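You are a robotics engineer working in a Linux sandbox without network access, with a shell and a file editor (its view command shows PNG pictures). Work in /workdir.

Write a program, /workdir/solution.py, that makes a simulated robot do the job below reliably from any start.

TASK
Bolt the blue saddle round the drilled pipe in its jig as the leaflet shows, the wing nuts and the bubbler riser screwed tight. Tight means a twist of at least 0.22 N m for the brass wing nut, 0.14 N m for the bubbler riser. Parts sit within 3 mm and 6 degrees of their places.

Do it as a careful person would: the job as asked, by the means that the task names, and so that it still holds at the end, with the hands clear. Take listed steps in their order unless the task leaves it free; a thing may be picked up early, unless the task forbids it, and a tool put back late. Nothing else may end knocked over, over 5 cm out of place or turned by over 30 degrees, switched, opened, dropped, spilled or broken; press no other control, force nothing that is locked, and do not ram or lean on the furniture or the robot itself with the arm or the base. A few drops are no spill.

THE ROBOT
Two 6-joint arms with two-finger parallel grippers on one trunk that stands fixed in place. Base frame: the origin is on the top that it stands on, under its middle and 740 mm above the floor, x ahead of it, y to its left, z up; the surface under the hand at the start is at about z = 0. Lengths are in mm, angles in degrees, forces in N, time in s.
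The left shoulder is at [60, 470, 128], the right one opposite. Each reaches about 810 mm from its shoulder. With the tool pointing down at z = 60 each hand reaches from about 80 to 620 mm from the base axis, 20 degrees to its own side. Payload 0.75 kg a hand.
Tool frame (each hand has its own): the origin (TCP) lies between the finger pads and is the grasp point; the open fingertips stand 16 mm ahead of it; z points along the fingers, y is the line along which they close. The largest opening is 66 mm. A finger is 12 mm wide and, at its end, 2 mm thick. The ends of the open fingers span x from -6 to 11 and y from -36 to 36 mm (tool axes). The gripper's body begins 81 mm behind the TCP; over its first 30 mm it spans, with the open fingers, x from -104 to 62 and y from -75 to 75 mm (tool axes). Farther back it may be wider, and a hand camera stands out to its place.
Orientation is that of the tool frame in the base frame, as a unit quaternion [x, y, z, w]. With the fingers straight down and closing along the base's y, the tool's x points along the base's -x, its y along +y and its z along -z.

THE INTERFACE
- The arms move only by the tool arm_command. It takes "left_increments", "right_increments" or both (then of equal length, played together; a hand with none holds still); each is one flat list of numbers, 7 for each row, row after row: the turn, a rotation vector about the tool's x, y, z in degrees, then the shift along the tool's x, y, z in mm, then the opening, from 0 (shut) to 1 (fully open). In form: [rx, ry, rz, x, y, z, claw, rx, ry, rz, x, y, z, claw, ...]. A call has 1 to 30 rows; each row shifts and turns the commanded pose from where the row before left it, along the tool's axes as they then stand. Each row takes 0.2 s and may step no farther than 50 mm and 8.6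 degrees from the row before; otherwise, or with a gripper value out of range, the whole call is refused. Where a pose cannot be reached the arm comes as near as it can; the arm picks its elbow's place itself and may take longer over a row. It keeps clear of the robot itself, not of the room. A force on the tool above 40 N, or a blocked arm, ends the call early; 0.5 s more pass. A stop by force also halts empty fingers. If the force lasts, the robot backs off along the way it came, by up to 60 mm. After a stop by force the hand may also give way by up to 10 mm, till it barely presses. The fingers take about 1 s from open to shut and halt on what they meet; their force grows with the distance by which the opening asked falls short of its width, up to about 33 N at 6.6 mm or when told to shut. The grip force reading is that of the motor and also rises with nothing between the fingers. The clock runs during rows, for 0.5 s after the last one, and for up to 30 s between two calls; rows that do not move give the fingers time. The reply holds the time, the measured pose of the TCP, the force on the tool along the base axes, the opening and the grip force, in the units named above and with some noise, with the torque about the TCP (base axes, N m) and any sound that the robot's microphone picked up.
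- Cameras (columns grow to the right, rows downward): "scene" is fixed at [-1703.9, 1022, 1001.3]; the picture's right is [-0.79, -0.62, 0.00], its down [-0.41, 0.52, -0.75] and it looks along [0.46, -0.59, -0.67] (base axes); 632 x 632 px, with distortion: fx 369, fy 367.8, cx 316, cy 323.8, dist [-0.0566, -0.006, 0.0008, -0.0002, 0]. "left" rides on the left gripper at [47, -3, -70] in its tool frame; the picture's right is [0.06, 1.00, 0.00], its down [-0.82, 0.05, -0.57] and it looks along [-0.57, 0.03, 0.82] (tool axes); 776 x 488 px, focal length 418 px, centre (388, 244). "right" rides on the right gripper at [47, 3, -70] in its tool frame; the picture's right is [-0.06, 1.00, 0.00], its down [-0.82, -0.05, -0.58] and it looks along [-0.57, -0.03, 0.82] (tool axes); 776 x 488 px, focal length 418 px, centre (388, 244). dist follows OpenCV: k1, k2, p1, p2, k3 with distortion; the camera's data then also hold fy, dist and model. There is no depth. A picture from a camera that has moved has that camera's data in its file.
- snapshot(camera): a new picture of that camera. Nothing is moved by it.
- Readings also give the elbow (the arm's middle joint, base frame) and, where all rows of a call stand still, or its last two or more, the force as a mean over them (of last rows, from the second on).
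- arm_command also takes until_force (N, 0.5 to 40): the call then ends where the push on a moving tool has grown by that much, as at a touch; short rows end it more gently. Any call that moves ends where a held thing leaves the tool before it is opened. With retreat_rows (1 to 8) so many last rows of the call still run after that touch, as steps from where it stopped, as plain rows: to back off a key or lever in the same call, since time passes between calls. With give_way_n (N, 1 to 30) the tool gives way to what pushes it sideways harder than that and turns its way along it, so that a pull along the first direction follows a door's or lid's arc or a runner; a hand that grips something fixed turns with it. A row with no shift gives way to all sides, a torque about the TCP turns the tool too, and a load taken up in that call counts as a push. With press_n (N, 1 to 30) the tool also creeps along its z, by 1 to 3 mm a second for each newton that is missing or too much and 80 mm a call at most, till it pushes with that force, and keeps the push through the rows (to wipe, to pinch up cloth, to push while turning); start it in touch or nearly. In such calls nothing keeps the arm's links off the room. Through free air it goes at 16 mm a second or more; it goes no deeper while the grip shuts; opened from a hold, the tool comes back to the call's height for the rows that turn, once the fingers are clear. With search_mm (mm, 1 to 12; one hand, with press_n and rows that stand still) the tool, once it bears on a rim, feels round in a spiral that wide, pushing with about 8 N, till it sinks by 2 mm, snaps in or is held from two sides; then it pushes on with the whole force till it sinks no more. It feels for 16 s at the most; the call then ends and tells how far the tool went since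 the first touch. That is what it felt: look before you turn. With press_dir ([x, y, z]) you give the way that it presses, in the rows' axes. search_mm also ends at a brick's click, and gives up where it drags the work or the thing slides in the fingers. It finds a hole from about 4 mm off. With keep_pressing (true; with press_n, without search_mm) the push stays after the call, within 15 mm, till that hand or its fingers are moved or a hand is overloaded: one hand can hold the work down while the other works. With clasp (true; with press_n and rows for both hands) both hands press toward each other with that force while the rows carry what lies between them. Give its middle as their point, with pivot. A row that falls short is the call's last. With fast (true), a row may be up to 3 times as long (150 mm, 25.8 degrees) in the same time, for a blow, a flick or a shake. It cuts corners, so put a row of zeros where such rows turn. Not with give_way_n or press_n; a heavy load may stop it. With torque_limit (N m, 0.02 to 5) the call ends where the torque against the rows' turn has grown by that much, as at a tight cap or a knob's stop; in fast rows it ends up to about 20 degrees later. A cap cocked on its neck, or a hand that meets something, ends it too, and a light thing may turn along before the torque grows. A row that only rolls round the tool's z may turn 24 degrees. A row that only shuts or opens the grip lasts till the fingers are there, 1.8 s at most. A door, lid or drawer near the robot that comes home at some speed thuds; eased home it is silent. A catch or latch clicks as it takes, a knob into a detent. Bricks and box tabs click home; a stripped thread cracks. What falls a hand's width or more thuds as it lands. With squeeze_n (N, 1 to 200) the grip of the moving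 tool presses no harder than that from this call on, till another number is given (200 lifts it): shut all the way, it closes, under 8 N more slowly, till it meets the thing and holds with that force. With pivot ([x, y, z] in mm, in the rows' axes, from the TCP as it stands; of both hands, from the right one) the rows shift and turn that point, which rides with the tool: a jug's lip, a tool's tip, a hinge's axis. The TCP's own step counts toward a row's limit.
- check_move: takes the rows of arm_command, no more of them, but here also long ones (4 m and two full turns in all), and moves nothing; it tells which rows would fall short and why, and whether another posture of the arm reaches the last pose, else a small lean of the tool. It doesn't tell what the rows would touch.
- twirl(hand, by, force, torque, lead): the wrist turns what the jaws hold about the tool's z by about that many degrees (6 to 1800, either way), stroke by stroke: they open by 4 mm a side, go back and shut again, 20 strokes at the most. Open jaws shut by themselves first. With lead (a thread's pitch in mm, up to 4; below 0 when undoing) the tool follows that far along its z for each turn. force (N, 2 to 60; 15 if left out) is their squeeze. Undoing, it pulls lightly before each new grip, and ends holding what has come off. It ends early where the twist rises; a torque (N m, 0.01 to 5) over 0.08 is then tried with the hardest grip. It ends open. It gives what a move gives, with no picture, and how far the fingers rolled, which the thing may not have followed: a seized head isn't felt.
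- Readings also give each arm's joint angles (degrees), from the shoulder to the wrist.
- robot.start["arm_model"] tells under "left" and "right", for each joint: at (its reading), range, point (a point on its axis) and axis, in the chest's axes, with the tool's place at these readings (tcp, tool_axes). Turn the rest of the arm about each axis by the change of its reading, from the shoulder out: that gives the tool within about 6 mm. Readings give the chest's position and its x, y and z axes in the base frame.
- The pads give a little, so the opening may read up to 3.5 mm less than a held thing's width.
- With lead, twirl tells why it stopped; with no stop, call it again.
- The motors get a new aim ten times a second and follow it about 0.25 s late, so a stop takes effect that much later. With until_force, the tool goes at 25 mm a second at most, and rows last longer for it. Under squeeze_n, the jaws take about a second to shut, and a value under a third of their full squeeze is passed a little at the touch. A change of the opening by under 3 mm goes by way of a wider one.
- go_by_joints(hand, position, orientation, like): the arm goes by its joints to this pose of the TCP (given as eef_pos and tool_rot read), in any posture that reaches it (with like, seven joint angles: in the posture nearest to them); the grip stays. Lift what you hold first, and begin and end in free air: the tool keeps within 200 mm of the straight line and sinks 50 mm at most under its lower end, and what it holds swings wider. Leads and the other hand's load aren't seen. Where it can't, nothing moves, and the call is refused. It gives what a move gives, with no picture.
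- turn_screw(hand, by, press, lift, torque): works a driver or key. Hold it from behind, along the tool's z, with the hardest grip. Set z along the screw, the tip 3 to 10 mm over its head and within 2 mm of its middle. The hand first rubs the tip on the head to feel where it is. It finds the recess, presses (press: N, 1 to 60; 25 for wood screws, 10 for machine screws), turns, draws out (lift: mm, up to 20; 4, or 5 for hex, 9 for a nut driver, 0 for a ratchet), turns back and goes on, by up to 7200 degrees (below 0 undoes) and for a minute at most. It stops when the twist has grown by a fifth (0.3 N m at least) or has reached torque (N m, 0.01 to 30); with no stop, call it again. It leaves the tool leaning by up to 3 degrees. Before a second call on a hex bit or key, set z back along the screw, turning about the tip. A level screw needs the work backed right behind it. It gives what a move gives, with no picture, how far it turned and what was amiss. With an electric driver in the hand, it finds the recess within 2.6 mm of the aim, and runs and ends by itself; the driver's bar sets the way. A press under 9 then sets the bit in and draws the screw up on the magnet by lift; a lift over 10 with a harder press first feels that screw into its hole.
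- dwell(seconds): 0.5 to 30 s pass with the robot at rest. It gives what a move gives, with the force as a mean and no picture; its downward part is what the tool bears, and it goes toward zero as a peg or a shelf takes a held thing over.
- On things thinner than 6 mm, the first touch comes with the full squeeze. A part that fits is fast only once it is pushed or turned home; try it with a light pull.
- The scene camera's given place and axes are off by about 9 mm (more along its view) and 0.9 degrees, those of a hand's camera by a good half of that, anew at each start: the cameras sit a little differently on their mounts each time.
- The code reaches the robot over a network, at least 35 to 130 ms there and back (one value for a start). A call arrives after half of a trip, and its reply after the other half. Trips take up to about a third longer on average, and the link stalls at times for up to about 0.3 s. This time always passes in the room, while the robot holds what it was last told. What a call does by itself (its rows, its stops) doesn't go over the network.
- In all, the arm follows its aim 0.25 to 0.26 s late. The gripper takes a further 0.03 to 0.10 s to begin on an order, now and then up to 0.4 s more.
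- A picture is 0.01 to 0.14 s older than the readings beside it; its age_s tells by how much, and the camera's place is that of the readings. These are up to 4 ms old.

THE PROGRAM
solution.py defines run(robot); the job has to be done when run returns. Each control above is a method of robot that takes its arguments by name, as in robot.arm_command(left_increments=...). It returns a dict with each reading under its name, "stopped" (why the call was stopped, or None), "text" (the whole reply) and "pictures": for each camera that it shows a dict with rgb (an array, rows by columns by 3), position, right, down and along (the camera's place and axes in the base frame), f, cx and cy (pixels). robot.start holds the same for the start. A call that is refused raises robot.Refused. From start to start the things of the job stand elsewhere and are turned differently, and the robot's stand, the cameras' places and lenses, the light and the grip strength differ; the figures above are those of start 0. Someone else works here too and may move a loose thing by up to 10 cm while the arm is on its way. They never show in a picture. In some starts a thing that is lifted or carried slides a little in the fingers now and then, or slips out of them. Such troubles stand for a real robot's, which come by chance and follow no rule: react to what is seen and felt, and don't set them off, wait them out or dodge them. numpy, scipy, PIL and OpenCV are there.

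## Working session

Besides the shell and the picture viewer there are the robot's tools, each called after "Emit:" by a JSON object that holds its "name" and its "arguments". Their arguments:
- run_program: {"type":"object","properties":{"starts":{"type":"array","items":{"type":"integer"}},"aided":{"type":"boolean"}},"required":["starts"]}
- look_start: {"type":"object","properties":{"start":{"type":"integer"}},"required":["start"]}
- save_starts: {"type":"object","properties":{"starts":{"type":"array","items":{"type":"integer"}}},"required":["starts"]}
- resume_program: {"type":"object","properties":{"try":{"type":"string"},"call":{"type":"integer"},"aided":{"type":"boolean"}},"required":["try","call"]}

Start 0 reads:
time_s: 0.0
left_eef_pos: [396.3, 471.8, 296.8]
left_tool_rot: [0.0, 1.0, 0.0, -0.01]
left_wrist_force: [-0.3, -0.6, -1.0]
left_wrist_torque: [-0.01, 0.0, -0.01]
left_opening: 65.7
left_finger_force: 0.0
left_joint angles: [-0.3, -2.2, 0.0, 79.4, 0.0, 103.9, -0.4]
left_elbow: [109.7, 471.5, 431.3]
right_eef_pos: [307.6, -462.8, 303.5]
right_tool_rot: [0.0, 1.0, -0.002, -0.009]
right_wrist_force: [0.6, -0.5, 0.5]
right_wrist_torque: [0.01, -0.04, -0.01]
right_opening: 66.2
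right_finger_force: 0.0
right_joint angles: [1.7, -18.7, 0.0, 94.9, -0.1, 104.9, 1.6]
right_elbow: [21.1, -472.2, 432.5]
chest position: [-0.2, 0.1, 127.9]
chest axes: [[1.0, 0.0, 0.0], [0.0, 1.0, 0.0], [0.0, 0.0, 1.0]]
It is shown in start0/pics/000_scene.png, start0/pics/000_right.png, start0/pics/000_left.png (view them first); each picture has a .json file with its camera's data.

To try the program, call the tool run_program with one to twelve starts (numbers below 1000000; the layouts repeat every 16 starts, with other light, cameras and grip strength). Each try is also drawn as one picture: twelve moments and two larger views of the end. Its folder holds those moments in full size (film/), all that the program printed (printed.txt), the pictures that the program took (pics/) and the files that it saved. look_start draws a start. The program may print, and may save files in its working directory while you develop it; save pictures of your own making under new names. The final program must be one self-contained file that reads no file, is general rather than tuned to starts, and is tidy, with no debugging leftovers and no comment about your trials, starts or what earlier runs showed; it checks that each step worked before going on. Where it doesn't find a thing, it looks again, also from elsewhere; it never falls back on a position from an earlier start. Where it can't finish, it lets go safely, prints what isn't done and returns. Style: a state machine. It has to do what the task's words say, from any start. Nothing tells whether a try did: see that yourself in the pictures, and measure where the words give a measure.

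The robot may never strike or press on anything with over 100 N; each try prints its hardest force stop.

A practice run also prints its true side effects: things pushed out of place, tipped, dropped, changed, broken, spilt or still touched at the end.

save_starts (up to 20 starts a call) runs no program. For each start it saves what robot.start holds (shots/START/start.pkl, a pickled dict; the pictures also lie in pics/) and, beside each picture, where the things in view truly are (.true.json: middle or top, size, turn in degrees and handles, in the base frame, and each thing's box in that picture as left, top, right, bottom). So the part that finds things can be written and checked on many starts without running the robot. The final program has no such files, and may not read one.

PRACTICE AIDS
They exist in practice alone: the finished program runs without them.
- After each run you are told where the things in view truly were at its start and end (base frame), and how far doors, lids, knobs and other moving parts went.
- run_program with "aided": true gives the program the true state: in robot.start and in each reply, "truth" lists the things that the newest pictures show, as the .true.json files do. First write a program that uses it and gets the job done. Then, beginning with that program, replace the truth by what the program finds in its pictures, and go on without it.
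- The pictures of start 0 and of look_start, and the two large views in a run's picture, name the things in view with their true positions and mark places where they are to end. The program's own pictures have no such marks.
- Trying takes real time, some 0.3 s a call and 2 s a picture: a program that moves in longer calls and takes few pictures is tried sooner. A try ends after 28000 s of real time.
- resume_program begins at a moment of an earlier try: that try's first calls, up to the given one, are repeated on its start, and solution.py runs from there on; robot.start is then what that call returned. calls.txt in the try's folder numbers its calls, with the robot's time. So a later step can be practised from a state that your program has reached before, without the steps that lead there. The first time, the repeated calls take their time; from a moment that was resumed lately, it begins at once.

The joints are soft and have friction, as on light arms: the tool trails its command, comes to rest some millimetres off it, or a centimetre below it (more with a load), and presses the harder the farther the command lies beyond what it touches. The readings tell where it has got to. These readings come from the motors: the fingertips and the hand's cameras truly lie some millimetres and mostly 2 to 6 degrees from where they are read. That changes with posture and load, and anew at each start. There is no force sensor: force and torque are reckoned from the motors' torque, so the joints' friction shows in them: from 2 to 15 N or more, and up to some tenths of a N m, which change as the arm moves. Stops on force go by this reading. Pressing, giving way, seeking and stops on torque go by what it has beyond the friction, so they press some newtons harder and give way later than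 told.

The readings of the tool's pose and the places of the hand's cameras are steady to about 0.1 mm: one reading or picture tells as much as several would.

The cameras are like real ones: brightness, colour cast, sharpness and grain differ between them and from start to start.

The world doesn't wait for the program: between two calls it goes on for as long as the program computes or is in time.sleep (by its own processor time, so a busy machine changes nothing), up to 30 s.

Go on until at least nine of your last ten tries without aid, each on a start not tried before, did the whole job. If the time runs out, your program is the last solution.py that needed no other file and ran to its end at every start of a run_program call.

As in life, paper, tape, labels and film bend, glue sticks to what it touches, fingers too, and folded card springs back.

```bash
cd /workdir; ls -laR . | head -60; for f in start0/pics/*.json; do echo $f; cat $f; echo; done; nproc; free -g; python3 -c "import cv2, scipy, numpy, sys; print(cv2.__version__, scipy.__version__, numpy.__version__, sys.version)"
```

```text
.:
total 16
drwxr-xr-x  4 agent agent 4096 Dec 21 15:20 .
drwxr-xr-x 22 root  root  4096 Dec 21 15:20 ..
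drwxr-xr-x  2 agent agent 4096 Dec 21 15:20 pics
drwxr-xr-x  3 agent agent 4096 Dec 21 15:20 start0

./pics:
total 8
drwxr-xr-x 2 agent agent 4096 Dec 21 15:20 .
drwxr-xr-x 4 agent agent 4096 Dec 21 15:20 ..

./start0:
total 12
drwxr-xr-x 3 agent agent 4096 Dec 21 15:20 .
drwxr-xr-x 4 agent agent 4096 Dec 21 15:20 ..
drwxr-xr-x 2 agent agent 4096 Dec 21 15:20 pics

./start0/pics:
total 1532
drwxr-xr-x 2 agent agent   4096 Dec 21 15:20 .
drwxr-xr-x 3 agent agent   4096 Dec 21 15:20 ..
-rw-r--r-- 1 agent agent    193 Jan  1  1970 000_left.json
-rw-r--r-- 1 agent agent 466630 Jan  1  1970 000_left.png
-rw-r--r-- 1 agent agent    198 Jan  1  1970 000_right.json
-rw-r--r-- 1 agent agent 422084 Jan  1  1970 000_right.png
-rw-r--r-- 1 agent agent    279 Jan  1  1970 000_scene.json
-rw-r--r-- 1 agent agent 654423 Jan  1  1970 000_scene.png
start0/pics/000_left.json
{"position": [350.8, 468.8, 368.4], "right": [-0.0593, 0.9982, 0.0014], "down": [0.8284, 0.0485, 0.558], "along": [0.557, 0.0343, -0.8298], "f": 417.6, "cx": 388.0, "cy": 244.0, "age_s": 0.028}
start0/pics/000_right.json
{"position": [262.8, -460.4, 373.3], "right": [0.0582, 0.9983, -0.0038], "down": [0.8273, -0.0461, 0.5599], "along": [0.5587, -0.0358, -0.8286], "f": 417.6, "cx": 388.0, "cy": 244.0, "age_s": 0.037}
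start0/pics/000_scene.json
{"position": [-1703.9, 1022.0, 1001.3], "right": [-0.7872, -0.6168, 0.0], "down": [-0.4105, 0.5239, -0.7463], "along": [0.4603, -0.5875, -0.6656], "f": 369.0, "cx": 316.0, "cy": 323.8, "fy": 367.8, "dist": [-0.0566, -0.006, 0.0008, -0.0002, 0], "model": "radial", "age_s": 0.024}
2
               total        used        free      shared  buff/cache   available
Mem:               3           0           3           0           0           3
Swap:              0           0           0
4.12.0 1.16.1 2.3.5 3.13.15 (main, Aug  5 2026, 12:25:43) [GCC 15.3.0]
```

View /workdir/start0/pics/000_scene.png

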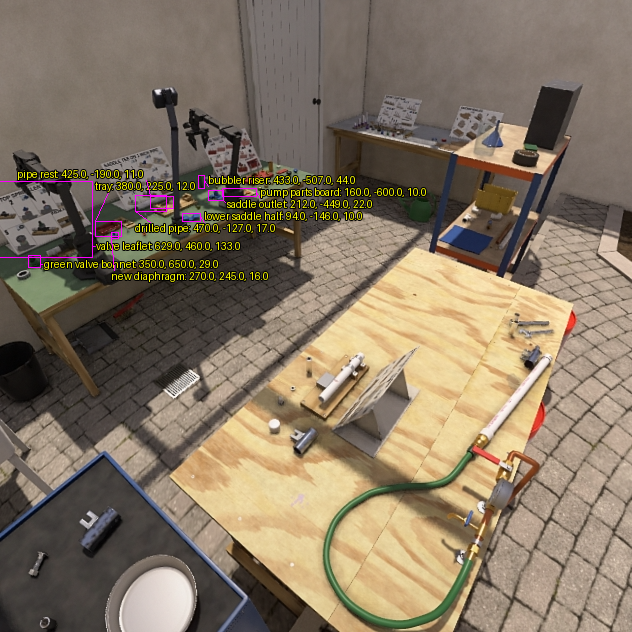

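View /workdir/start0/pics/000_right.png

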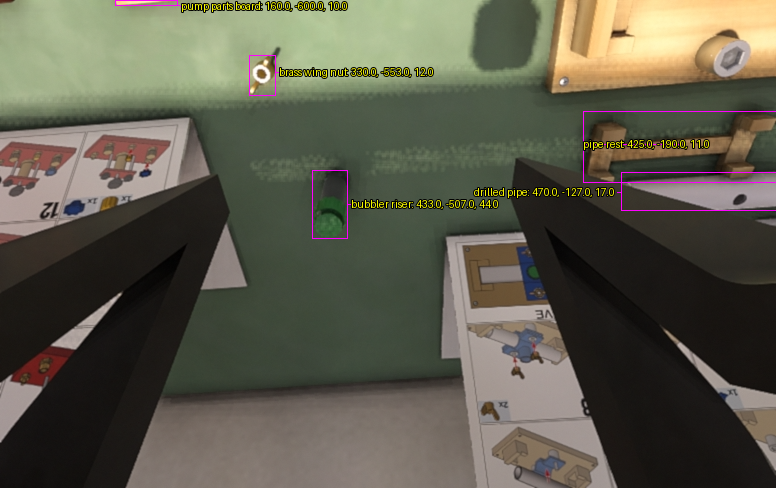

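View /workdir/start0/pics/000_left.png

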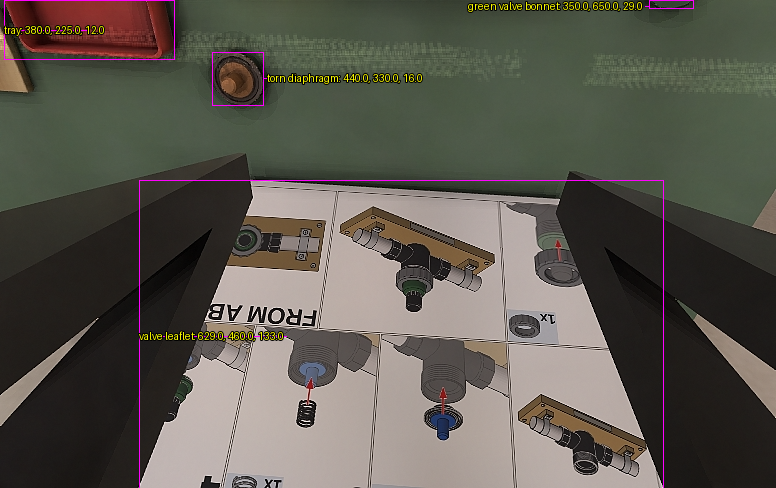

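Emit:
{"name": "save_starts", "arguments": {"starts": [0,1,2,3,4,5,6,7,8,9,10,11,12,13,14,15]}}

```text
shots/0: start.pkl, pics/000_scene.true.json, pics/000_right.true.json, pics/000_left.true.json
shots/1: start.pkl, pics/000_scene.true.json, pics/000_right.true.json, pics/000_left.true.json
shots/2: start.pkl, pics/000_scene.true.json, pics/000_right.true.json, pics/000_left.true.json
shots/3: start.pkl, pics/000_scene.true.json, pics/000_right.true.json, pics/000_left.true.json
shots/4: start.pkl, pics/000_scene.true.json, pics/000_right.true.json, pics/000_left.true.json
shots/5: start.pkl, pics/000_scene.true.json, pics/000_right.true.json, pics/000_left.true.json
shots/6: start.pkl, pics/000_scene.true.json, pics/000_right.true.json, pics/000_left.true.json
shots/7: start.pkl, pics/000_scene.true.json, pics/000_right.true.json, pics/000_left.true.json
shots/8: start.pkl, pics/000_scene.true.json, pics/000_right.true.json, pics/000_left.true.json
shots/9: start.pkl, pics/000_scene.true.json, pics/000_right.true.json, pics/000_left.true.json
shots/10: start.pkl, pics/000_scene.true.json, pics/000_right.true.json, pics/000_left.true.json
shots/11: start.pkl, pics/000_scene.true.json, pics/000_right.true.json, pics/000_left.true.json
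shots/12: start.pkl, pics/000_scene.true.json, pics/000_right.true.json, pics/000_left.true.json
shots/13: start.pkl, pics/000_scene.true.json, pics/000_right.true.json, pics/000_left.true.json
shots/14: start.pkl, pics/000_scene.true.json, pics/000_right.true.json, pics/000_left.true.json
shots/15: start.pkl, pics/000_scene.true.json, pics/000_right.true.json, pics/000_left.true.json
```

Emit:
{"name": "look_start", "arguments": {"start": 1}}

```text
time_s: 0.0
left_eef_pos: [287.3, 14.7, 226.9]
left_tool_rot: [0.003, 1.0, 0.011, -0.005]
left_wrist_force: [0.4, 0.2, 0.4]
left_wrist_torque: [0.01, 0.04, -0.02]
left_opening: 66.0
left_finger_force: 0.1
left_joint angles: [63.5, 37.4, 0.0, 33.9, 0.1, 110.1, 63.0]
left_elbow: [160.7, 263.7, 331.1]
right_eef_pos: [300.4, -291.7, 309.0]
right_tool_rot: [-0.001, 1.0, -0.005, -0.007]
right_wrist_force: [-0.3, 0.9, 0.4]
right_wrist_torque: [0.04, 0.03, 0.01]
right_opening: 66.0
right_finger_force: 0.0
right_joint angles: [36.6, -8.9, 0.0, 84.4, 0.0, 105.6, 36.5]
right_elbow: [73.0, -461.8, 434.3]
chest position: [-0.1, 0.1, 127.7]
chest axes: [[1.0, 0.0004, 0.0], [-0.0004, 1.0, 0.0], [0.0, 0.0, 1.0]]
pictures: runs/002_start1/pics/000_scene.png, runs/002_start1/pics/000_right.png, runs/002_start1/pics/000_left.png
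```

```bash
cd /workdir; cat shots/0/pics/000_scene.true.json; echo; cat shots/0/pics/000_right.true.json; echo; python3 -c "
import pickle
d=pickle.load(open('shots/0/start.pkl','rb'))
for k,v in d.items():
    if k!='pictures': print(k, v)
    else:
        for c,p in v.items(): print(c,{a:(b if a!='rgb' else b.shape) for a,b in p.items()})
"
```

```text
{"time_s": 0.0, "things": [{"name": "lower saddle half", "centre": [94.0, -146.0, 10.0], "size": [48.0, 106.0, 20.0], "yaw": 149.0, "tilt": 0, "foot_top_z": [0.0, 20.0], "box": [182, 213, 200, 221]}, {"name": "drilled pipe", "centre": [470.0, -127.0, 17.0], "size": [200.0, 33.0, 33.0], "yaw": 90.0, "tilt": 0, "foot_top_z": [0.0, 33.0], "box": [135, 195, 166, 211]}, {"name": "saddle outlet", "centre": [212.0, -449.0, 22.0], "size": [48.0, 106.0, 44.0], "yaw": 105.0, "tilt": 0, "foot_top_z": [0.0, 44.0], "box": [208, 190, 223, 200]}, {"name": "brass wing nut", "centre": [330.0, -553.0, 12.0], "size": [35.0, 14.0, 23.0], "yaw": 142.0, "tilt": 0, "foot_top_z": [0.0, 23.0]}, {"name": "bubbler riser", "centre": [433.0, -507.0, 44.0], "size": [27.0, 27.0, 88.0], "yaw": -47.0, "tilt": 0, "foot_top_z": [0.0, 88.0], "box": [198, 175, 204, 188]}, {"name": "valve leaflet", "centre": [629.0, 460.0, 133.0], "size": [420.0, 193.0, 265.0], "yaw": -90.0, "tilt": 0, "foot_top_z": [0.0, 265.0], "box": [-19, 181, 92, 257]}, {"name": "torn diaphragm", "centre": [440.0, 330.0, 16.0], "size": [41.0, 41.0, 32.0], "yaw": -90.0, "tilt": 0, "foot_top_z": [0.0, 32.0]}, {"name": "green valve bonnet", "centre": [350.0, 650.0, 29.0], "size": [48.0, 48.0, 57.0], "yaw": -90.0, "tilt": 0, "foot_top_z": [0.0, 57.0], "box": [28, 255, 40, 267]}, {"name": "pump parts board", "centre": [160.0, -600.0, 10.0], "size": [100.0, 230.0, 20.0], "yaw": -90.0, "tilt":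 0, "foot_top_z": [0.0, 20.0], "box": [222, 188, 256, 196]}, {"name": "tray", "centre": [380.0, 225.0, 12.0], "size": [110.0, 90.0, 24.0], "yaw": -90.0, "tilt": 0, "foot_top_z": [0.0, 24.0], "box": [95, 221, 121, 236]}, {"name": "new diaphragm", "centre": [270.0, 245.0, 16.0], "size": [41.0, 41.0, 32.0], "yaw": -90.0, "tilt": 0, "foot_top_z": [0.0, 32.0], "box": [111, 232, 118, 238]}, {"name": "pipe rest", "centre": [425.0, -190.0, 11.0], "size": [150.0, 56.0, 21.0], "yaw": -90.0, "tilt": 0, "foot_top_z": [0.0, 21.0], "box": [150, 196, 173, 208]}]}
{"time_s": 0.0, "things": [{"name": "lower saddle half", "centre": [94.0, -146.0, 10.0], "size": [48.0, 106.0, 20.0], "yaw": 149.0, "tilt": 0, "foot_top_z": [0.0, 20.0]}, {"name": "drilled pipe", "centre": [470.0, -127.0, 17.0], "size": [200.0, 33.0, 33.0], "yaw": 90.0, "tilt": 0, "foot_top_z": [0.0, 33.0], "box": [621, 172, 776, 210]}, {"name": "saddle outlet", "centre": [212.0, -449.0, 22.0], "size": [48.0, 106.0, 44.0], "yaw": 105.0, "tilt": 0, "foot_top_z": [0.0, 44.0]}, {"name": "brass wing nut", "centre": [330.0, -553.0, 12.0], "size": [35.0, 14.0, 23.0], "yaw": 142.0, "tilt": 0, "foot_top_z": [0.0, 23.0], "box": [249, 55, 275, 95]}, {"name": "bubbler riser", "centre": [433.0, -507.0, 44.0], "size": [27.0, 27.0, 88.0], "yaw": -47.0, "tilt": 0, "foot_top_z": [0.0, 88.0], "box": [312, 170, 347, 238]}, {"name": "valve leaflet", "centre": [629.0, 460.0, 133.0], "size": [420.0, 193.0, 265.0], "yaw": -90.0, "tilt": 0, "foot_top_z": [0.0, 265.0]}, {"name": "torn diaphragm", "centre": [440.0, 330.0, 16.0], "size": [41.0, 41.0, 32.0], "yaw": -90.0, "tilt": 0, "foot_top_z": [0.0, 32.0]}, {"name": "green valve bonnet", "centre": [350.0, 650.0, 29.0], "size": [48.0, 48.0, 57.0], "yaw": -90.0, "tilt": 0, "foot_top_z": [0.0, 57.0]}, {"name":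 "pump parts board", "centre": [160.0, -600.0, 10.0], "size": [100.0, 230.0, 20.0], "yaw": -90.0, "tilt": 0, "foot_top_z": [0.0, 20.0], "box": [115, 0, 177, 5]}, {"name": "tray", "centre": [380.0, 225.0, 12.0], "size": [110.0, 90.0, 24.0], "yaw": -90.0, "tilt": 0, "foot_top_z": [0.0, 24.0]}, {"name": "new diaphragm", "centre": [270.0, 245.0, 16.0], "size": [41.0, 41.0, 32.0], "yaw": -90.0, "tilt": 0, "foot_top_z": [0.0, 32.0]}, {"name": "pipe rest", "centre": [425.0, -190.0, 11.0], "size": [150.0, 56.0, 21.0], "yaw": -90.0, "tilt": 0, "foot_top_z": [0.0, 21.0], "box": [583, 111, 776, 182]}]}
stopped None
text time_s: 0.0
left_eef_pos: [396.3, 471.8, 296.8]
left_tool_rot: [0.0, 1.0, 0.0, -0.01]
left_wrist_force: [-0.3, -0.6, -1.0]
left_wrist_torque: [-0.01, 0.0, -0.01]
left_opening: 65.7
left_finger_force: 0.0
left_joint angles: [-0.3, -2.2, 0.0, 79.4, 0.0, 103.9, -0.4]
left_elbow: [109.7, 471.5, 431.3]
right_eef_pos: [307.6, -462.8, 303.5]
right_tool_rot: [0.0, 1.0, -0.002, -0.009]
right_wrist_force: [0.6, -0.5, 0.5]
right_wrist_torque: [0.01, -0.04, -0.01]
right_opening: 66.2
right_finger_force: 0.0
right_joint angles: [1.7, -18.7, 0.0, 94.9, -0.1, 104.9, 1.6]
right_elbow: [21.1, -472.2, 432.5]
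chest position: [-0.2, 0.1, 127.9]
chest axes: [[1.0, 0.0, 0.0], [0.0, 1.0, 0.0], [0.0, 0.0, 1.0]]
time_s 0.0
left_eef_pos [396.3, 471.8, 296.8]
left_tool_rot [0.0, 1.0, 0.0, -0.01]
left_wrist_force [-0.3, -0.6, -1.0]
left_wrist_torque [-0.01, 0.0, -0.01]
left_opening 65.7
left_finger_force 0.0
left_joint angles [-0.3, -2.2, 0.0, 79.4, 0.0, 103.9, -0.4]
left_elbow [109.7, 471.5, 431.3]
right_eef_pos [307.6, -462.8, 303.5]
right_tool_rot [0.0, 1.0, -0.002, -0.009]
right_wrist_force [0.6, -0.5, 0.5]
right_wrist_torque [0.01, -0.04, -0.01]
right_opening 66.2
right_finger_force 0.0
right_joint angles [1.7, -18.7, 0.0, 94.9, -0.1, 104.9, 1.6]
right_elbow [21.1, -472.2, 432.5]
chest position [-0.2, 0.1, 127.9]
chest axes [[1.0, 0.0, 0.0], [0.0, 1.0, 0.0], [0.0, 0.0, 1.0]]
scene {'position': array([-1703.9,  1022. ,  1001.3]), 'right': array([-0.7872, -0.6168,  0.    ]), 'down': array([-0.4105,  0.5239, -0.7463]), 'along': array([ 0.4603, -0.5875, -0.6656]), 'f': 369.0, 'cx': 316.0, 'cy': 323.8, 'fy': 367.8, 'dist': array([-0.0566, -0.006 ,  0.0008, -0.0002,  0.    ]), 'model': 'radial', 'age_s': 0.024, 'rgb': (632, 632, 3)}
right {'position': array([ 262.8, -460.4,  373.3]), 'right': array([ 0.0582,  0.9983, -0.0038]), 'down': array([ 0.8273, -0.0461,  0.5599]), 'along': array([ 0.5587, -0.0358, -0.8286]), 'f': 417.6, 'cx': 388.0, 'cy': 244.0, 'age_s': 0.037, 'rgb': (488, 776, 3)}
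left {'position': array([350.8, 468.8, 368.4]), 'right': array([-0.0593,  0.9982,  0.0014]), 'down': array([0.8284, 0.0485, 0.558 ]), 'along': array([ 0.557 ,  0.0343, -0.8298]), 'f': 417.6, 'cx': 388.0, 'cy': 244.0, 'age_s': 0.028, 'rgb': (488, 776, 3)}
arm_model {'left': {'at': [-0.28, -2.24, 0.0, 79.45, 0.0, 103.94, -0.36], 'range': [[-175.0, 175.0], [-104.0, 70.0], [0.0, 0.0], [2.0, 178.0], [-175.0, 175.0], [-105.0, 126.0], [-175.0, 175.0]], 'point': [[60.0, 470.0, -48.0], [60.0, 470.0, 0.0], [60.0, 470.0, 0.0], [107.8, 470.2, 302.1], [302.8, 471.2, 346.4], [400.3, 471.7, 368.6], [398.2, 471.7, 263.9]], 'axis': [[0.0, 0.0, -1.0], [-0.0049, 1.0, 0.0], [0.0, 0.0, 0.0], [-0.0049, 1.0, 0.0], [-0.9751, -0.0048, -0.2215], [-0.0049, 1.0, 0.0001], [0.02, 0.0, 0.9998]], 'slides': [False, False, False, False, False, False, False], 'tcp': [396.4, 471.7, 168.9], 'tool_axes': [[-0.9998, 0.0006, 0.0192], [0.0006, 1.0, 0.0], [-0.0192, 0.0, -0.9998]]}, 'right': {'at': [1.74, -18.75, 0.0, 94.88, -0.13, 104.9, 1.61], 'range': [[-175.0, 175.0], [-104.0, 70.0], [0.0, 0.0], [2.0, 178.0], [-175.0, 175.0], [-105.0, 126.0], [-175.0, 175.0]], 'point': [[60.0, -470.0, -48.0], [60.0, -470.0, 0.0], [60.0, -470.0, 0.0], [20.0, -471.2, 303.3], [214.1, -465.3, 351.2], [311.1, -462.4, 375.1], [309.2, -462.7, 270.4]], 'axis': [[0.0, 0.0, 1.0], [-0.0303, 0.9995, 0.0], [0.0, 0.0, 0.0], [-0.0303, 0.9995, 0.0], [0.9704, 0.0294, 0.2396], [-0.0298, 0.9996, -0.0022], [-0.0181, -0.0027, -0.9998]], 'slides': [False, False, False, False, False, False, False], 'tcp': [307.6, -462.9, 175.4], 'tool_axes': [[-0.9999, -0.0008, 0.0173], [-0.0009, 1.0, -0.0027], [-0.0173, -0.0027, -0.9998]]}}
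```

View /workdir/runs/002_start1/pics/000_scene.png

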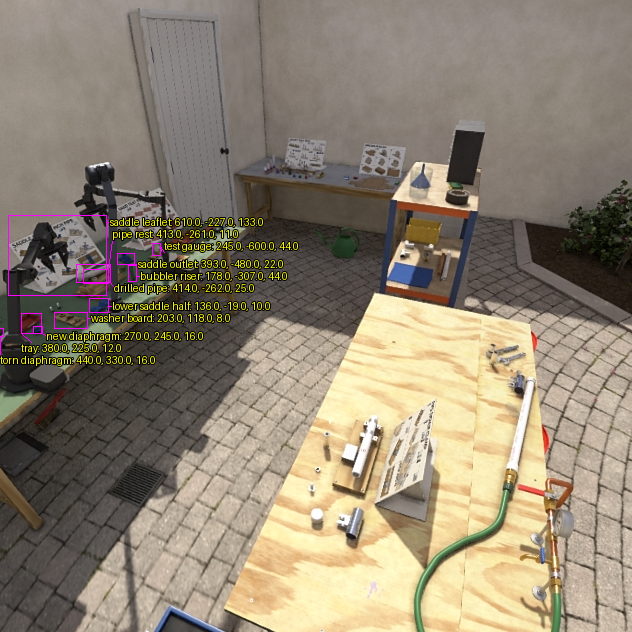

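View /workdir/runs/002_start1/pics/000_right.png

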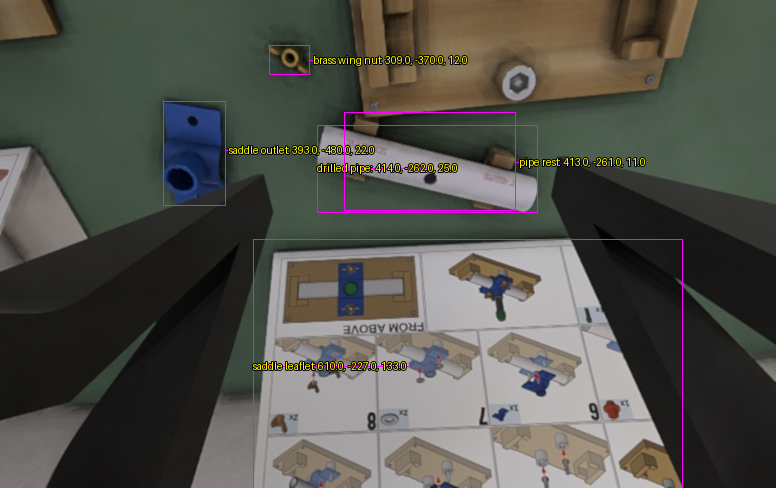

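View /workdir/runs/002_start1/pics/000_left.png

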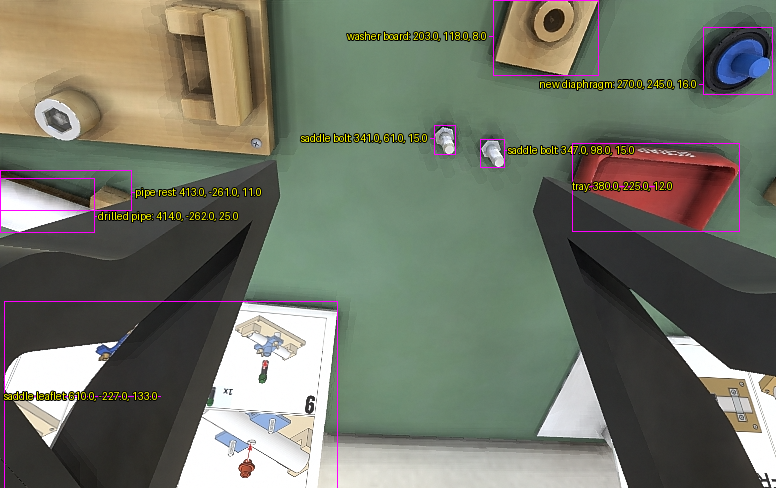

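```bash
cd /workdir; python3 -c "
import json,pickle,collections
T=collections.defaultdict(list)
for s in range(16):
    seen=set()
    d=pickle.load(open(f'shots/{s}/start.pkl','rb'))
    print(s,d['left_eef_pos'],d['right_eef_pos'],d['pictures']['scene']['position'])
    for c in ['scene','left','right']:
        for t in json.load(open(f'shots/{s}/pics/000_{c}.true.json'))['things']:
            k=(t['name'],tuple(t['centre']))
            if k in seen: continue
            seen.add(k)
            T[t['name']].append((s,t['centre'],t['yaw'],t['tilt'],t['size'],{a:b for a,b in t.items() if a not in ('name','centre','yaw','tilt','size','box','foot_top_z')}))
for n,v in T.items():
    print(n, v[0][4])
    for x in v: print('   ',x[0],x[1],x[2],x[3], x[5] or '', x[4] if x[4]!=v[0][4] else '')
"
```

```text
0 [396.3, 471.8, 296.8] [307.6, -462.8, 303.5] [-1703.9  1022.   1001.3]
1 [287.3, 14.7, 226.9] [300.4, -291.7, 309.0] [-1411.7  1141.2  1102.5]
2 [287.6, 1.7, 226.7] [323.7, -428.3, 340.0] [-1465.  -1406.9  1533.5]
3 [394.0, 470.4, 201.8] [314.2, -421.2, 341.4] [-1137.6  1546.4  1493.1]
4 [394.4, 470.0, 201.7] [331.1, -494.9, 333.7] [-985.  1558.  1528.6]
5 [394.1, 471.9, 201.9] [308.4, -283.1, 326.5] [-757.6 1035.5 1538.3]
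6 [396.5, 472.2, 304.1] [268.7, -320.8, 312.2] [-657.2 1086.9 1499.3]
7 [396.2, 471.3, 288.6] [262.5, -384.7, 294.8] [-486.9  998.5 1522.5]
8 [288.0, 3.4, 226.3] [298.4, -293.8, 328.5] [ -473.9 -1291.9  1365.5]
9 [396.2, 469.3, 281.2] [386.7, -456.0, 289.0] [-1049.8  1298.   1173. ]
10 [394.7, 468.9, 202.3] [394.2, -471.6, 202.1] [-401.4  946.3 1565.8]
11 [394.7, 471.8, 202.2] [291.0, -301.3, 327.3] [-1426.8  1061.8  1250.9]
12 [396.6, 471.0, 292.0] [278.3, -362.5, 297.9] [-1676.4  1357.3  1401.6]
13 [394.3, 471.8, 201.9] [278.8, -313.1, 339.1] [-481.6  931.6 1574. ]
14 [287.5, 11.0, 226.8] [280.6, -216.0, 297.7] [-677.7 1035.2 1482.4]
15 [396.5, 468.6, 297.6] [274.4, -424.6, 303.9] [-1352.5   759.5  1532.8]
lower saddle half [48.0, 106.0, 20.0]
    0 [94.0, -146.0, 10.0] 149.0 0  
    1 [136.0, -19.0, 10.0] -175.0 0  
    2 [182.0, 92.0, 10.0] 134.0 0  
    3 [181.0, -78.0, 10.0] -146.0 0  
    4 [152.0, -136.0, 10.0] -28.0 0  
    5 [160.0, -40.0, 10.0] 0.0 0  
    6 [188.0, 27.0, 10.0] -164.0 0  
    7 [87.0, -248.0, 10.0] 23.0 0  
    8 [368.0, 3.0, 10.0] -77.0 0  
    9 [175.0, -68.0, 10.0] 18.0 0  
    10 [188.0, -115.0, 10.0] -67.0 0  
    11 [102.0, 51.0, 10.0] 15.0 0  
    12 [104.0, -205.0, 10.0] -161.0 0  
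    13 [128.0, -268.0, 10.0] -168.0 0  
    14 [301.0, -6.0, 10.0] -122.0 0  
    15 [185.0, -60.0, 10.0] 86.0 0  
drilled pipe [200.0, 33.0, 33.0]
    0 [470.0, -127.0, 17.0] 90.0 0  
    1 [414.0, -262.0, 25.0] -110.0 4  
    2 [429.0, -124.0, 25.0] -97.0 4  
    3 [430.0, -212.0, 25.0] -90.0 4  
    4 [420.0, -174.0, 25.0] -91.0 4  
    5 [420.0, -96.0, 25.0] -91.0 4  
    6 [406.0, -179.0, 25.0] -99.0 4  
    7 [393.0, -198.0, 25.0] -91.0 4  
    8 [441.0, -170.0, 25.0] -72.0 4  
    9 [437.0, -463.0, 17.0] -79.0 0  
    10 [426.0, -352.0, 25.0] -85.0 4  
    11 [418.0, -273.0, 25.0] -88.0 4  
    12 [361.0, -274.0, 25.0] -76.0 4  
    13 [408.0, -306.0, 25.0] -90.0 4  
    14 [430.0, -184.0, 25.0] -88.0 4  
    15 [407.0, -201.0, 25.0] -78.0 4  
saddle outlet [48.0, 106.0, 44.0]
    0 [212.0, -449.0, 22.0] 105.0 0  
    1 [393.0, -480.0, 22.0] -105.0 0  
    2 [140.0, -306.0, 22.0] 106.0 0  
    3 [471.0, -483.0, 22.0] 173.0 0  
    4 [509.0, -514.0, 22.0] -5.0 0  
    5 [109.0, -263.0, 22.0] 24.0 0  
    6 [449.0, -410.0, 22.0] -152.0 0  
    7 [204.0, -435.0, 22.0] -122.0 0  
    8 [154.0, -336.0, 22.0] 80.0 0  
    9 [76.0, -314.0, 22.0] 13.0 0  
    10 [186.0, -487.0, 22.0] -1.0 0  
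    11 [381.0, -448.0, 22.0] -39.0 0  
    12 [277.0, -520.0, 22.0] 77.0 0  
    13 [406.0, -535.0, 22.0] -118.0 0  
    14 [486.0, -458.0, 22.0] 14.0 0  
    15 [166.0, -189.0, 22.0] 87.0 0  
brass wing nut [35.0, 14.0, 23.0]
    0 [330.0, -553.0, 12.0] 142.0 0  
    1 [309.0, -370.0, 12.0] 51.0 0  
    2 [498.0, -419.0, 12.0] -3.0 0  
    2 [358.0, -414.0, 12.0] 123.0 0  
    3 [425.0, -370.0, 12.0] -131.0 0  
    3 [326.0, -433.0, 12.0] -179.0 0  
    5 [374.0, -227.0, 12.0] 98.0 0  
    5 [344.0, -354.0, 12.0] -157.0 0  
    7 [307.0, -425.0, 12.0] 136.0 0  
    7 [264.0, -598.0, 12.0] 64.0 0  
    8 [411.0, -462.0, 12.0] -25.0 0  
    11 [316.0, -355.0, 12.0] -40.0 0  
    13 [304.0, -465.0, 12.0] -24.0 0  
    13 [473.0, -436.0, 12.0] -158.0 0  
    14 [306.0, -364.0, 12.0] -136.0 0  
    14 [442.0, -363.0, 12.0] 9.0 0  
    15 [315.0, -474.0, 12.0] -101.0 0  
bubbler riser [27.0, 27.0, 88.0]
    0 [433.0, -507.0, 44.0] -47.0 0  
    1 [178.0, -307.0, 44.0] 5.0 0  
    2 [228.0, -453.0, 44.0] -104.0 0  
    3 [154.0, -176.0, 44.0] 144.0 0  
    4 [360.0, -493.0, 44.0] -151.0 0  
    5 [450.0, -431.0, 44.0] 168.0 0  
    6 [211.0, -418.0, 44.0] -61.0 0  
    7 [323.0, -316.0, 44.0] 13.0 0  
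    8 [432.0, -385.0, 44.0] 23.0 0  
    9 [260.0, -335.0, 44.0] -7.0 0  
    10 [201.0, -301.0, 44.0] -89.0 0  
    11 [165.0, -327.0, 44.0] -85.0 0  
    12 [190.0, -378.0, 44.0] 67.0 0  
    13 [200.0, -535.0, 44.0] 116.0 0  
    14 [186.0, -108.0, 44.0] 157.0 0  
    15 [321.0, -383.0, 44.0] 34.0 0  
valve leaflet [420.0, 193.0, 265.0]
    0 [629.0, 460.0, 133.0] -90.0 0  
    3 [629.0, 460.0, 133.0] -90.0 0  
    4 [629.0, 460.0, 133.0] -90.0 0  
    5 [629.0, 460.0, 133.0] -90.0 0  
    6 [629.0, 460.0, 133.0] -90.0 0  
    7 [579.0, 410.0, 133.0] -90.0 0  
    9 [629.0, 460.0, 133.0] -90.0 0  
    10 [629.0, 360.0, 133.0] -90.0 0  
    11 [629.0, 460.0, 133.0] -90.0 0  
    12 [579.0, 410.0, 133.0] -90.0 0  
    13 [629.0, 360.0, 133.0] -90.0 0  
    15 [629.0, 460.0, 133.0] -90.0 0  
torn diaphragm [41.0, 41.0, 32.0]
    0 [440.0, 330.0, 16.0] -90.0 0  
    1 [440.0, 330.0, 16.0] -90.0 0  
    3 [440.0, 330.0, 16.0] -90.0 0  
    4 [440.0, 330.0, 16.0] -90.0 0  
    5 [440.0, 330.0, 16.0] -90.0 0  
    6 [440.0, 330.0, 16.0] -90.0 0  
    7 [390.0, 280.0, 16.0] -90.0 0  
    9 [440.0, 330.0, 16.0] -90.0 0  
    10 [440.0, 230.0, 16.0] -90.0 0  
    11 [440.0, 330.0, 16.0] -90.0 0  
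    12 [390.0, 280.0, 16.0] -90.0 0  
    13 [440.0, 230.0, 16.0] -90.0 0  
    14 [440.0, 330.0, 16.0] -90.0 0  
    15 [440.0, 330.0, 16.0] -90.0 0  
green valve bonnet [48.0, 48.0, 57.0]
    0 [350.0, 650.0, 29.0] -90.0 0  
    3 [350.0, 650.0, 29.0] -90.0 0  
    4 [350.0, 650.0, 29.0] -90.0 0  
    5 [350.0, 650.0, 29.0] -90.0 0  
    6 [350.0, 650.0, 29.0] -90.0 0  
    7 [300.0, 600.0, 29.0] -90.0 0  
    9 [350.0, 650.0, 29.0] -90.0 0  
    10 [350.0, 550.0, 29.0] -90.0 0  
    11 [350.0, 650.0, 29.0] -90.0 0  
    12 [300.0, 600.0, 29.0] -90.0 0  
    13 [350.0, 550.0, 29.0] -90.0 0  
    15 [350.0, 650.0, 29.0] -90.0 0  
pump parts board [100.0, 230.0, 20.0]
    0 [160.0, -600.0, 10.0] -90.0 0  
    3 [160.0, -600.0, 10.0] -90.0 0  
    4 [160.0, -600.0, 10.0] -90.0 0  
    6 [160.0, -600.0, 10.0] -90.0 0  
    7 [110.0, -650.0, 10.0] -90.0 0  
    9 [160.0, -600.0, 10.0] -90.0 0  
    10 [160.0, -700.0, 10.0] -90.0 0  
    12 [110.0, -650.0, 10.0] -90.0 0  
    15 [160.0, -600.0, 10.0] -90.0 0  
tray [110.0, 90.0, 24.0]
    0 [380.0, 225.0, 12.0] -90.0 0  
    1 [380.0, 225.0, 12.0] -90.0 0  
    2 [380.0, 225.0, 12.0] -90.0 0  
    3 [380.0, 225.0, 12.0] -90.0 0  
    4 [380.0, 225.0, 12.0] -90.0 0  
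    5 [380.0, 225.0, 12.0] -90.0 0  
    6 [380.0, 225.0, 12.0] -90.0 0  
    7 [330.0, 175.0, 12.0] -90.0 0  
    8 [380.0, 225.0, 12.0] -90.0 0  
    9 [380.0, 225.0, 12.0] -90.0 0  
    10 [380.0, 125.0, 12.0] -90.0 0  
    11 [380.0, 225.0, 12.0] -90.0 0  
    12 [330.0, 175.0, 12.0] -90.0 0  
    13 [380.0, 125.0, 12.0] -90.0 0  
    14 [380.0, 225.0, 12.0] -90.0 0  
    15 [380.0, 225.0, 12.0] -90.0 0  
new diaphragm [41.0, 41.0, 32.0]
    0 [270.0, 245.0, 16.0] -90.0 0  
    1 [270.0, 245.0, 16.0] -90.0 0  
    2 [270.0, 245.0, 16.0] -90.0 0  
    5 [270.0, 245.0, 16.0] -90.0 0  
    7 [220.0, 195.0, 16.0] -90.0 0  
    8 [270.0, 245.0, 16.0] -90.0 0  
    9 [270.0, 245.0, 16.0] -90.0 0  
    10 [270.0, 145.0, 16.0] -90.0 0  
    11 [270.0, 245.0, 16.0] -90.0 0  
    12 [220.0, 195.0, 16.0] -90.0 0  
    13 [270.0, 145.0, 16.0] -90.0 0  
    14 [270.0, 245.0, 16.0] -90.0 0  
    15 [270.0, 245.0, 16.0] -90.0 0  
pipe rest [150.0, 56.0, 21.0]
    0 [425.0, -190.0, 11.0] -90.0 0  
    1 [413.0, -261.0, 11.0] -110.0 0  
    2 [428.0, -124.0, 11.0] -97.0 0  
    3 [429.0, -212.0, 11.0] -90.0 0  
    5 [419.0, -96.0, 11.0] -91.0 0  
    6 [405.0, -179.0, 11.0] -99.0 0  
    7 [392.0, -198.0, 11.0] -91.0 0  
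    8 [440.0, -170.0, 11.0] -72.0 0  
    9 [425.0, -190.0, 11.0] -90.0 0  
    10 [425.0, -352.0, 11.0] -85.0 0  
    11 [417.0, -273.0, 11.0] -88.0 0  
    12 [360.0, -274.0, 11.0] -76.0 0  
    13 [406.0, -306.0, 11.0] -90.0 0  
    14 [429.0, -184.0, 11.0] -88.0 0  
    15 [406.0, -201.0, 11.0] -78.0 0  
saddle bolt [13.0, 15.0, 31.0]
    1 [347.0, 98.0, 15.0] 2.0 0  
    1 [341.0, 61.0, 15.0] -69.0 0  
    2 [384.0, 16.0, 15.0] -9.0 0  
    2 [450.0, -326.0, 15.0] 166.0 0  
    3 [380.0, -56.0, 15.0] -34.0 0  
    4 [357.0, -440.0, 15.0] -18.0 0  
    7 [326.0, -80.0, 15.0] -86.0 0  
    8 [471.0, -3.0, 15.0] -53.0 0  
    8 [477.0, -312.0, 15.0] -81.0 0  
    11 [295.0, -32.0, 15.0] 76.0 0  
    13 [376.0, -136.0, 15.0] -160.0 0  
    13 [369.0, -84.0, 15.0] -154.0 0  
    14 [371.0, -137.0, 15.0] -37.0 0  
washer board [52.0, 170.0, 16.0]
    1 [203.0, 118.0, 8.0] -95.0 0  
    2 [338.0, 113.0, 8.0] -92.0 0  
    3 [364.0, 71.0, 8.0] -98.0 0  
    4 [352.0, 119.0, 8.0] -87.0 0  
    5 [340.0, 104.0, 8.0] -93.0 0  
    8 [199.0, 22.0, 8.0] -124.0 0  
    11 [402.0, 93.0, 8.0] -95.0 0  
    12 [204.0, -44.0, 8.0] -107.0 0  
    14 [299.0, 121.0, 8.0] -93.0 0  
saddle leaflet [420.0, 193.0, 265.0]
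    1 [610.0, -227.0, 133.0] -93.0 0  
    5 [578.0, -156.0, 133.0] -90.0 0  
    6 [624.0, -267.0, 133.0] -91.0 0  
    7 [568.0, -362.0, 133.0] -88.0 0  
    8 [622.0, -211.0, 133.0] -91.0 0  
    10 [601.0, -302.0, 133.0] -88.0 0  
    11 [580.0, -241.0, 133.0] -93.0 0  
    12 [546.0, -252.0, 133.0] -86.0 0  
    13 [612.0, -326.0, 133.0] -90.0 0  
    14 [612.0, -140.0, 133.0] -91.0 0  
test gauge [51.0, 22.0, 73.0]
    1 [245.0, -600.0, 44.0] -90.0 0  
    2 [245.0, -600.0, 44.0] -90.0 0  
    3 [245.0, -600.0, 44.0] -90.0 0  
    4 [245.0, -600.0, 44.0] -90.0 0  
    5 [245.0, -600.0, 44.0] -90.0 0  
    6 [245.0, -600.0, 44.0] -90.0 0  
    7 [195.0, -650.0, 44.0] -90.0 0  
    8 [245.0, -600.0, 44.0] -90.0 0  
    9 [245.0, -600.0, 44.0] -90.0 0  
    10 [245.0, -700.0, 44.0] -90.0 0  
    11 [245.0, -600.0, 44.0] -90.0 0  
    15 [245.0, -600.0, 44.0] -90.0 0  
orange grommet [22.0, 22.0, 21.0]
    2 [422.0, 98.0, 19.0] -56.0 0  
    8 [453.0, 95.0, 11.0] -142.0 0  
    12 [335.0, -108.0, 11.0] 40.0 0  
    14 [424.0, -11.0, 11.0] -52.0 0  
saddle washer [20.0, 19.0, 2.0]
    2 [283.0, 115.0, 17.0] -92.0 0  
    2 [338.0, 113.0, 17.0] -92.0 0  
    13 [395.0, 3.0, 17.0] -94.0 0  
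    14 [299.0, 121.0, 17.0] -93.0 0  
pump leaflet [420.0, 193.0, 265.0]
    4 [459.0, -835.0, 133.0] -90.0 0  
    9 [459.0, -835.0, 133.0] -90.0 0  
```

```bash
mkdir -p /workdir/dev; cd /workdir; cat > dev/base0.py <<'EOF'
import numpy as np, pickle, time, os
from scipy.spatial.transform import Rotation as Rot
DOWN = np.array([[-1,0,0],[0,1,0],[0,0,-1.]])
def Rz(a): return Rot.from_euler('z',a,degrees=True).as_matrix()
def Ry(a): return Rot.from_euler('y',a,degrees=True).as_matrix()
def Rx(a): return Rot.from_euler('x',a,degrees=True).as_matrix()
class Arm:
    def __init__(s, robot, side):
        s.r=robot; s.side=side; s.last=robot.start
        s.p,s.R=s.meas(); s.g=s.last[side+'_opening']/66
        s.g=min(1,s.g)
    def meas(s):
        return np.array(s.last[s.side+'_eef_pos'],float), Rot.from_quat(s.last[s.side+'_tool_rot']).as_matrix()
    def rows(s,p,R,g=None,step=40,rot=8,n=None):
        p=np.array(p,float)
        if g is None: g=s.g
        rv=Rot.from_matrix(s.R.T@R).as_rotvec(degrees=True)
        if n is None: n=max(1,int(np.ceil(max(np.linalg.norm(p-s.p)/step,np.linalg.norm(rv)/rot))))
        out=[];Rc=s.R.copy();d=(p-s.p)/n
        for i in range(n):
            out.append(list(rv/n)+list(Rc.T@d)+[g])
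            Rc=Rc@Rot.from_rotvec(rv/n,degrees=True).as_matrix()
        s.p=p;s.R=R;s.g=g
        return out
    def send(s,rows,**kw):
        for i in range(0,len(rows),30):
            s.last=s.r.arm_command(**{s.side+'_increments':[float(x) for r in rows[i:i+30] for x in r]},**kw)
        return s.last
    def go(s,p,R=None,g=None,hold=0,step=40,**kw):
        rows=s.rows(p,s.R if R is None else R,g,step=step)
        rows+=[[0]*6+[s.g]]*hold
        s.send(rows,**kw)
        pm,Rm=s.meas()
        print(s.side,'t',s.last['time_s'],'cmd',s.p.round(1),'err',(pm-s.p).round(1),'rerr',Rot.from_matrix(Rm@s.R.T).as_rotvec(degrees=True).round(1),'F',s.last[s.side+'_wrist_force'],'T',s.last[s.side+'_wrist_torque'],'op',s.last[s.side+'_opening'],s.last[s.side+'_finger_force'],'J',s.last[s.side+'_joint angles'],s.last['stopped'] or '')
        return s.last
    def snap(s):
        s.last=s.r.snapshot(camera=s.side)
        return s.last
EOF
cat dev/base0.py > solution.py; cat >> solution.py <<'EOF'
def run(robot):
    print(os.getcwd(), [a for a in dir(robot) if not a.startswith('_')])
    R=Arm(robot,'right'); L=Arm(robot,'left')
    r=L.go([300,250,300],DOWN)
    print(r['text'], r.keys(), r.get('pictures',{}).keys())
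    r=R.go([330,-227,300],Ry(-35)@DOWN,hold=2); r=R.snap(); print(r['text'], r.keys())
    R.go([420,-330,270],Ry(-45)@DOWN,hold=2); R.snap()
    R.go([420,-130,270],Ry(-45)@DOWN,hold=2); R.snap()
    R.go([400,-330,170],Ry(-45)@DOWN,hold=2); R.snap()
    R.go([400,-130,170],Ry(-45)@DOWN,hold=2); R.snap()
    R.go([300,-227,300],DOWN,hold=2); R.snap()
    R.go([250,-227,300],Ry(20)@DOWN,hold=2); R.snap()
    R.go([230,-227,150],Ry(10)@DOWN,hold=2); R.snap()
    L.go([200,120,250],Ry(10)@DOWN,hold=2); L.snap()
    print(robot.start.get('truth'))
EOF
```

```text
(no output)
```

Emit:
{"name": "run_program", "arguments": {"starts": [1], "aided": true}}

```text
start 1: the program ran to its end; ended at 20 s after 19 calls; force stops 0; side effects: none; picture: runs/003_start1/film.png
truly, at the start (base frame, mm): lower saddle half middle [136.0, -19.0, 10.0], turned -175.0 degrees; drilled pipe middle [414.0, -262.0, 25.0], turned -110.0 degrees; saddle outlet middle [393.0, -480.0, 22.0], turned -105.0 degrees; saddle bolt middle [347.0, 98.0, 15.0], turned 2.0 degrees; saddle bolt middle [341.0, 61.0, 15.0], turned -69.0 degrees; brass wing nut middle [309.0, -370.0, 12.0], turned 51.0 degrees; bubbler riser middle [178.0, -307.0, 44.0], turned 5.0 degrees; washer board middle [203.0, 118.0, 8.0], turned -95.0 degrees; new diaphragm middle [270.0, 245.0, 16.0], turned -90.0 degrees; tray middle [380.0, 225.0, 12.0], turned -90.0 degrees; pipe rest middle [413.0, -261.0, 11.0], turned -110.0 degrees; saddle leaflet middle [610.0, -227.0, 133.0], turned -93.0 degrees; test gauge middle [245.0, -600.0, 44.0], turned -90.0 degrees; torn diaphragm middle [440.0, 330.0, 16.0], turned -90.0 degrees
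truly, at the end (base frame, mm): lower saddle half middle [136.0, -19.0, 10.0], turned -175.0 degrees; drilled pipe middle [414.0, -262.0, 25.0], turned -110.0 degrees; orange grommet middle [202.0, -74.0, 11.0], turned -13.0 degrees; saddle outlet middle [393.0, -480.0, 22.0], turned -105.0 degrees; saddle bolt middle [347.0, 98.0, 15.0], turned 2.0 degrees; saddle washer middle [148.0, 123.0, 17.0], turned -95.0 degrees; saddle bolt middle [341.0, 61.0, 15.0], turned -69.0 degrees; saddle washer middle [203.0, 118.0, 17.0], turned -95.0 degrees; bubbler riser middle [178.0, -307.0, 44.0], turned 5.0 degrees; pipe rest middle [413.0, -261.0, 11.0], turned -110.0 degrees; washer board middle [203.0, 118.0, 8.0], turned -95.0 degrees; new diaphragm middle [270.0, 245.0, 16.0], turned -90.0 degrees; tray middle [380.0, 225.0, 12.0], turned -90.0 degrees; saddle leaflet middle [610.0, -227.0, 133.0], turned -93.0 degrees; test gauge middle [245.0, -600.0, 44.0], turned -90.0 degrees; torn diaphragm middle [440.0, 330.0, 16.0], turned -90.0 degrees
77.8, -0.4, 104.3, 45.2] 
right t 16.3 cmd [ 250. -227.  300.] err [0.2 0.6 3.5] rerr [ 0.2 -0.8  0.3] F [-0.9, 0.5, 1.7] T [0.05, -0.06, -0.02] op 66.0 0.1 J [43.5, 0.1, 0.0, 77.5, 14.7, 115.8, 48.0] 
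right t 18.2 cmd [ 230. -227.  150.] err [ 3.3  2.4 -1.1] rerr [-0.2 -0.  -0.2] F [3.5, 2.5, 0.5] T [-0.01, 0.06, 0.05] op 66.0 0.1 J [49.8, -4.7, 0.0, 111.4, 7.7, 80.0, 48.1] 
left t 20.4 cmd [200. 120. 250.] err [-0.2  2.7 -1.2] rerr [-0.2 -0.2 -0.2] F [-1.6, 3.7, -2.3] T [-0.05, -0.04, -0.05] op 66.0 0.1 J [63.4, 5.6, 0.0, 79.6, 9.0, 98.9, 64.1] 
[{'name': 'lower saddle half', 'centre': [136.0, -19.0, 10.0], 'size': [48.0, 106.0, 20.0], 'yaw': -175.0, 'tilt': 0, 'foot_top_z': [0.0, 20.0]}, {'name': 'drilled pipe', 'centre': [414.0, -262.0, 25.0], 'size': [200.0, 33.0, 33.0], 'yaw': -110.0, 'tilt': 4, 'foot_top_z': [7.0, 42.0]}, {'name': 'saddle outlet', 'centre': [393.0, -480.0, 22.0], 'size': [48.0, 106.0, 44.0], 'yaw': -105.0, 'tilt': 0, 'foot_top_z': [0.0, 44.0]}, {'name': 'saddle bolt', 'centre': [347.0, 98.0, 15.0], 'size': [13.0, 15.0, 31.0], 'yaw': 2.0, 'tilt': 0, 'foot_top_z': [0.0, 31.0]}, {'name': 'saddle bolt', 'centre': [341.0, 61.0, 15.0], 'size': [13.0, 15.0, 31.0], 'yaw': -69.0, 'tilt': 0, 'foot_top_z': [0.0, 31.0]}, {'name': 'brass wing nut', 'centre': [309.0, -370.0, 12.0], 'size': [35.0, 14.0, 23.0], 'yaw': 51.0, 'tilt': 0, 'foot_top_z': [0.0, 23.0]}, {'name': 'bubbler riser', 'centre': [178.0, -307.0, 44.0], 'size': [27.0, 27.0, 88.0], 'yaw': 5.0, 'tilt': 0, 'foot_top_z': [0.0, 88.0]}, {'name': 'washer board', 'centre': [203.0, 118.0, 8.0], 'size': [52.0, 170.0, 16.0], 'yaw': -95.0, 'tilt': 0, 'foot_top_z': [0.0, 16.0]}, {'name': 'new diaphragm', 'centre': [270.0, 245.0, 16.0], 'size': [41.0, 41.0, 32.0], 'yaw': -90.0, 'tilt': 0, 'foot_top_z': [0.0, 32.0]}, {'name': 'tray', 'centre': [380.0, 225.0, 12.0], 'size': [110.0, 90.0, 24.0], 'yaw': -90.0, 'tilt': 0, 'foot_top_z': [0.0, 24.0]}, {'name': 'pipe rest', 'centre': [413.0, -261.0, 11.0], 'size': [150.0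, 56.0, 21.0], 'yaw': -110.0, 'tilt': 0, 'foot_top_z': [0.0, 21.0]}, {'name': 'saddle leaflet', 'centre': [610.0, -227.0, 133.0], 'size': [420.0, 193.0, 265.0], 'yaw': -93.0, 'tilt': 0, 'foot_top_z': [0.0, 265.0]}, {'name': 'test gauge', 'centre': [245.0, -600.0, 44.0], 'size': [51.0, 22.0, 73.0], 'yaw': -90.0, 'tilt': 0, 'foot_top_z': [8.0, 81.0]}, {'name': 'torn diaphragm', 'centre': [440.0, 330.0, 16.0], 'size': [41.0, 41.0, 32.0], 'yaw': -90.0, 'tilt': 0, 'foot_top_z': [0.0, 32.0]}]
```

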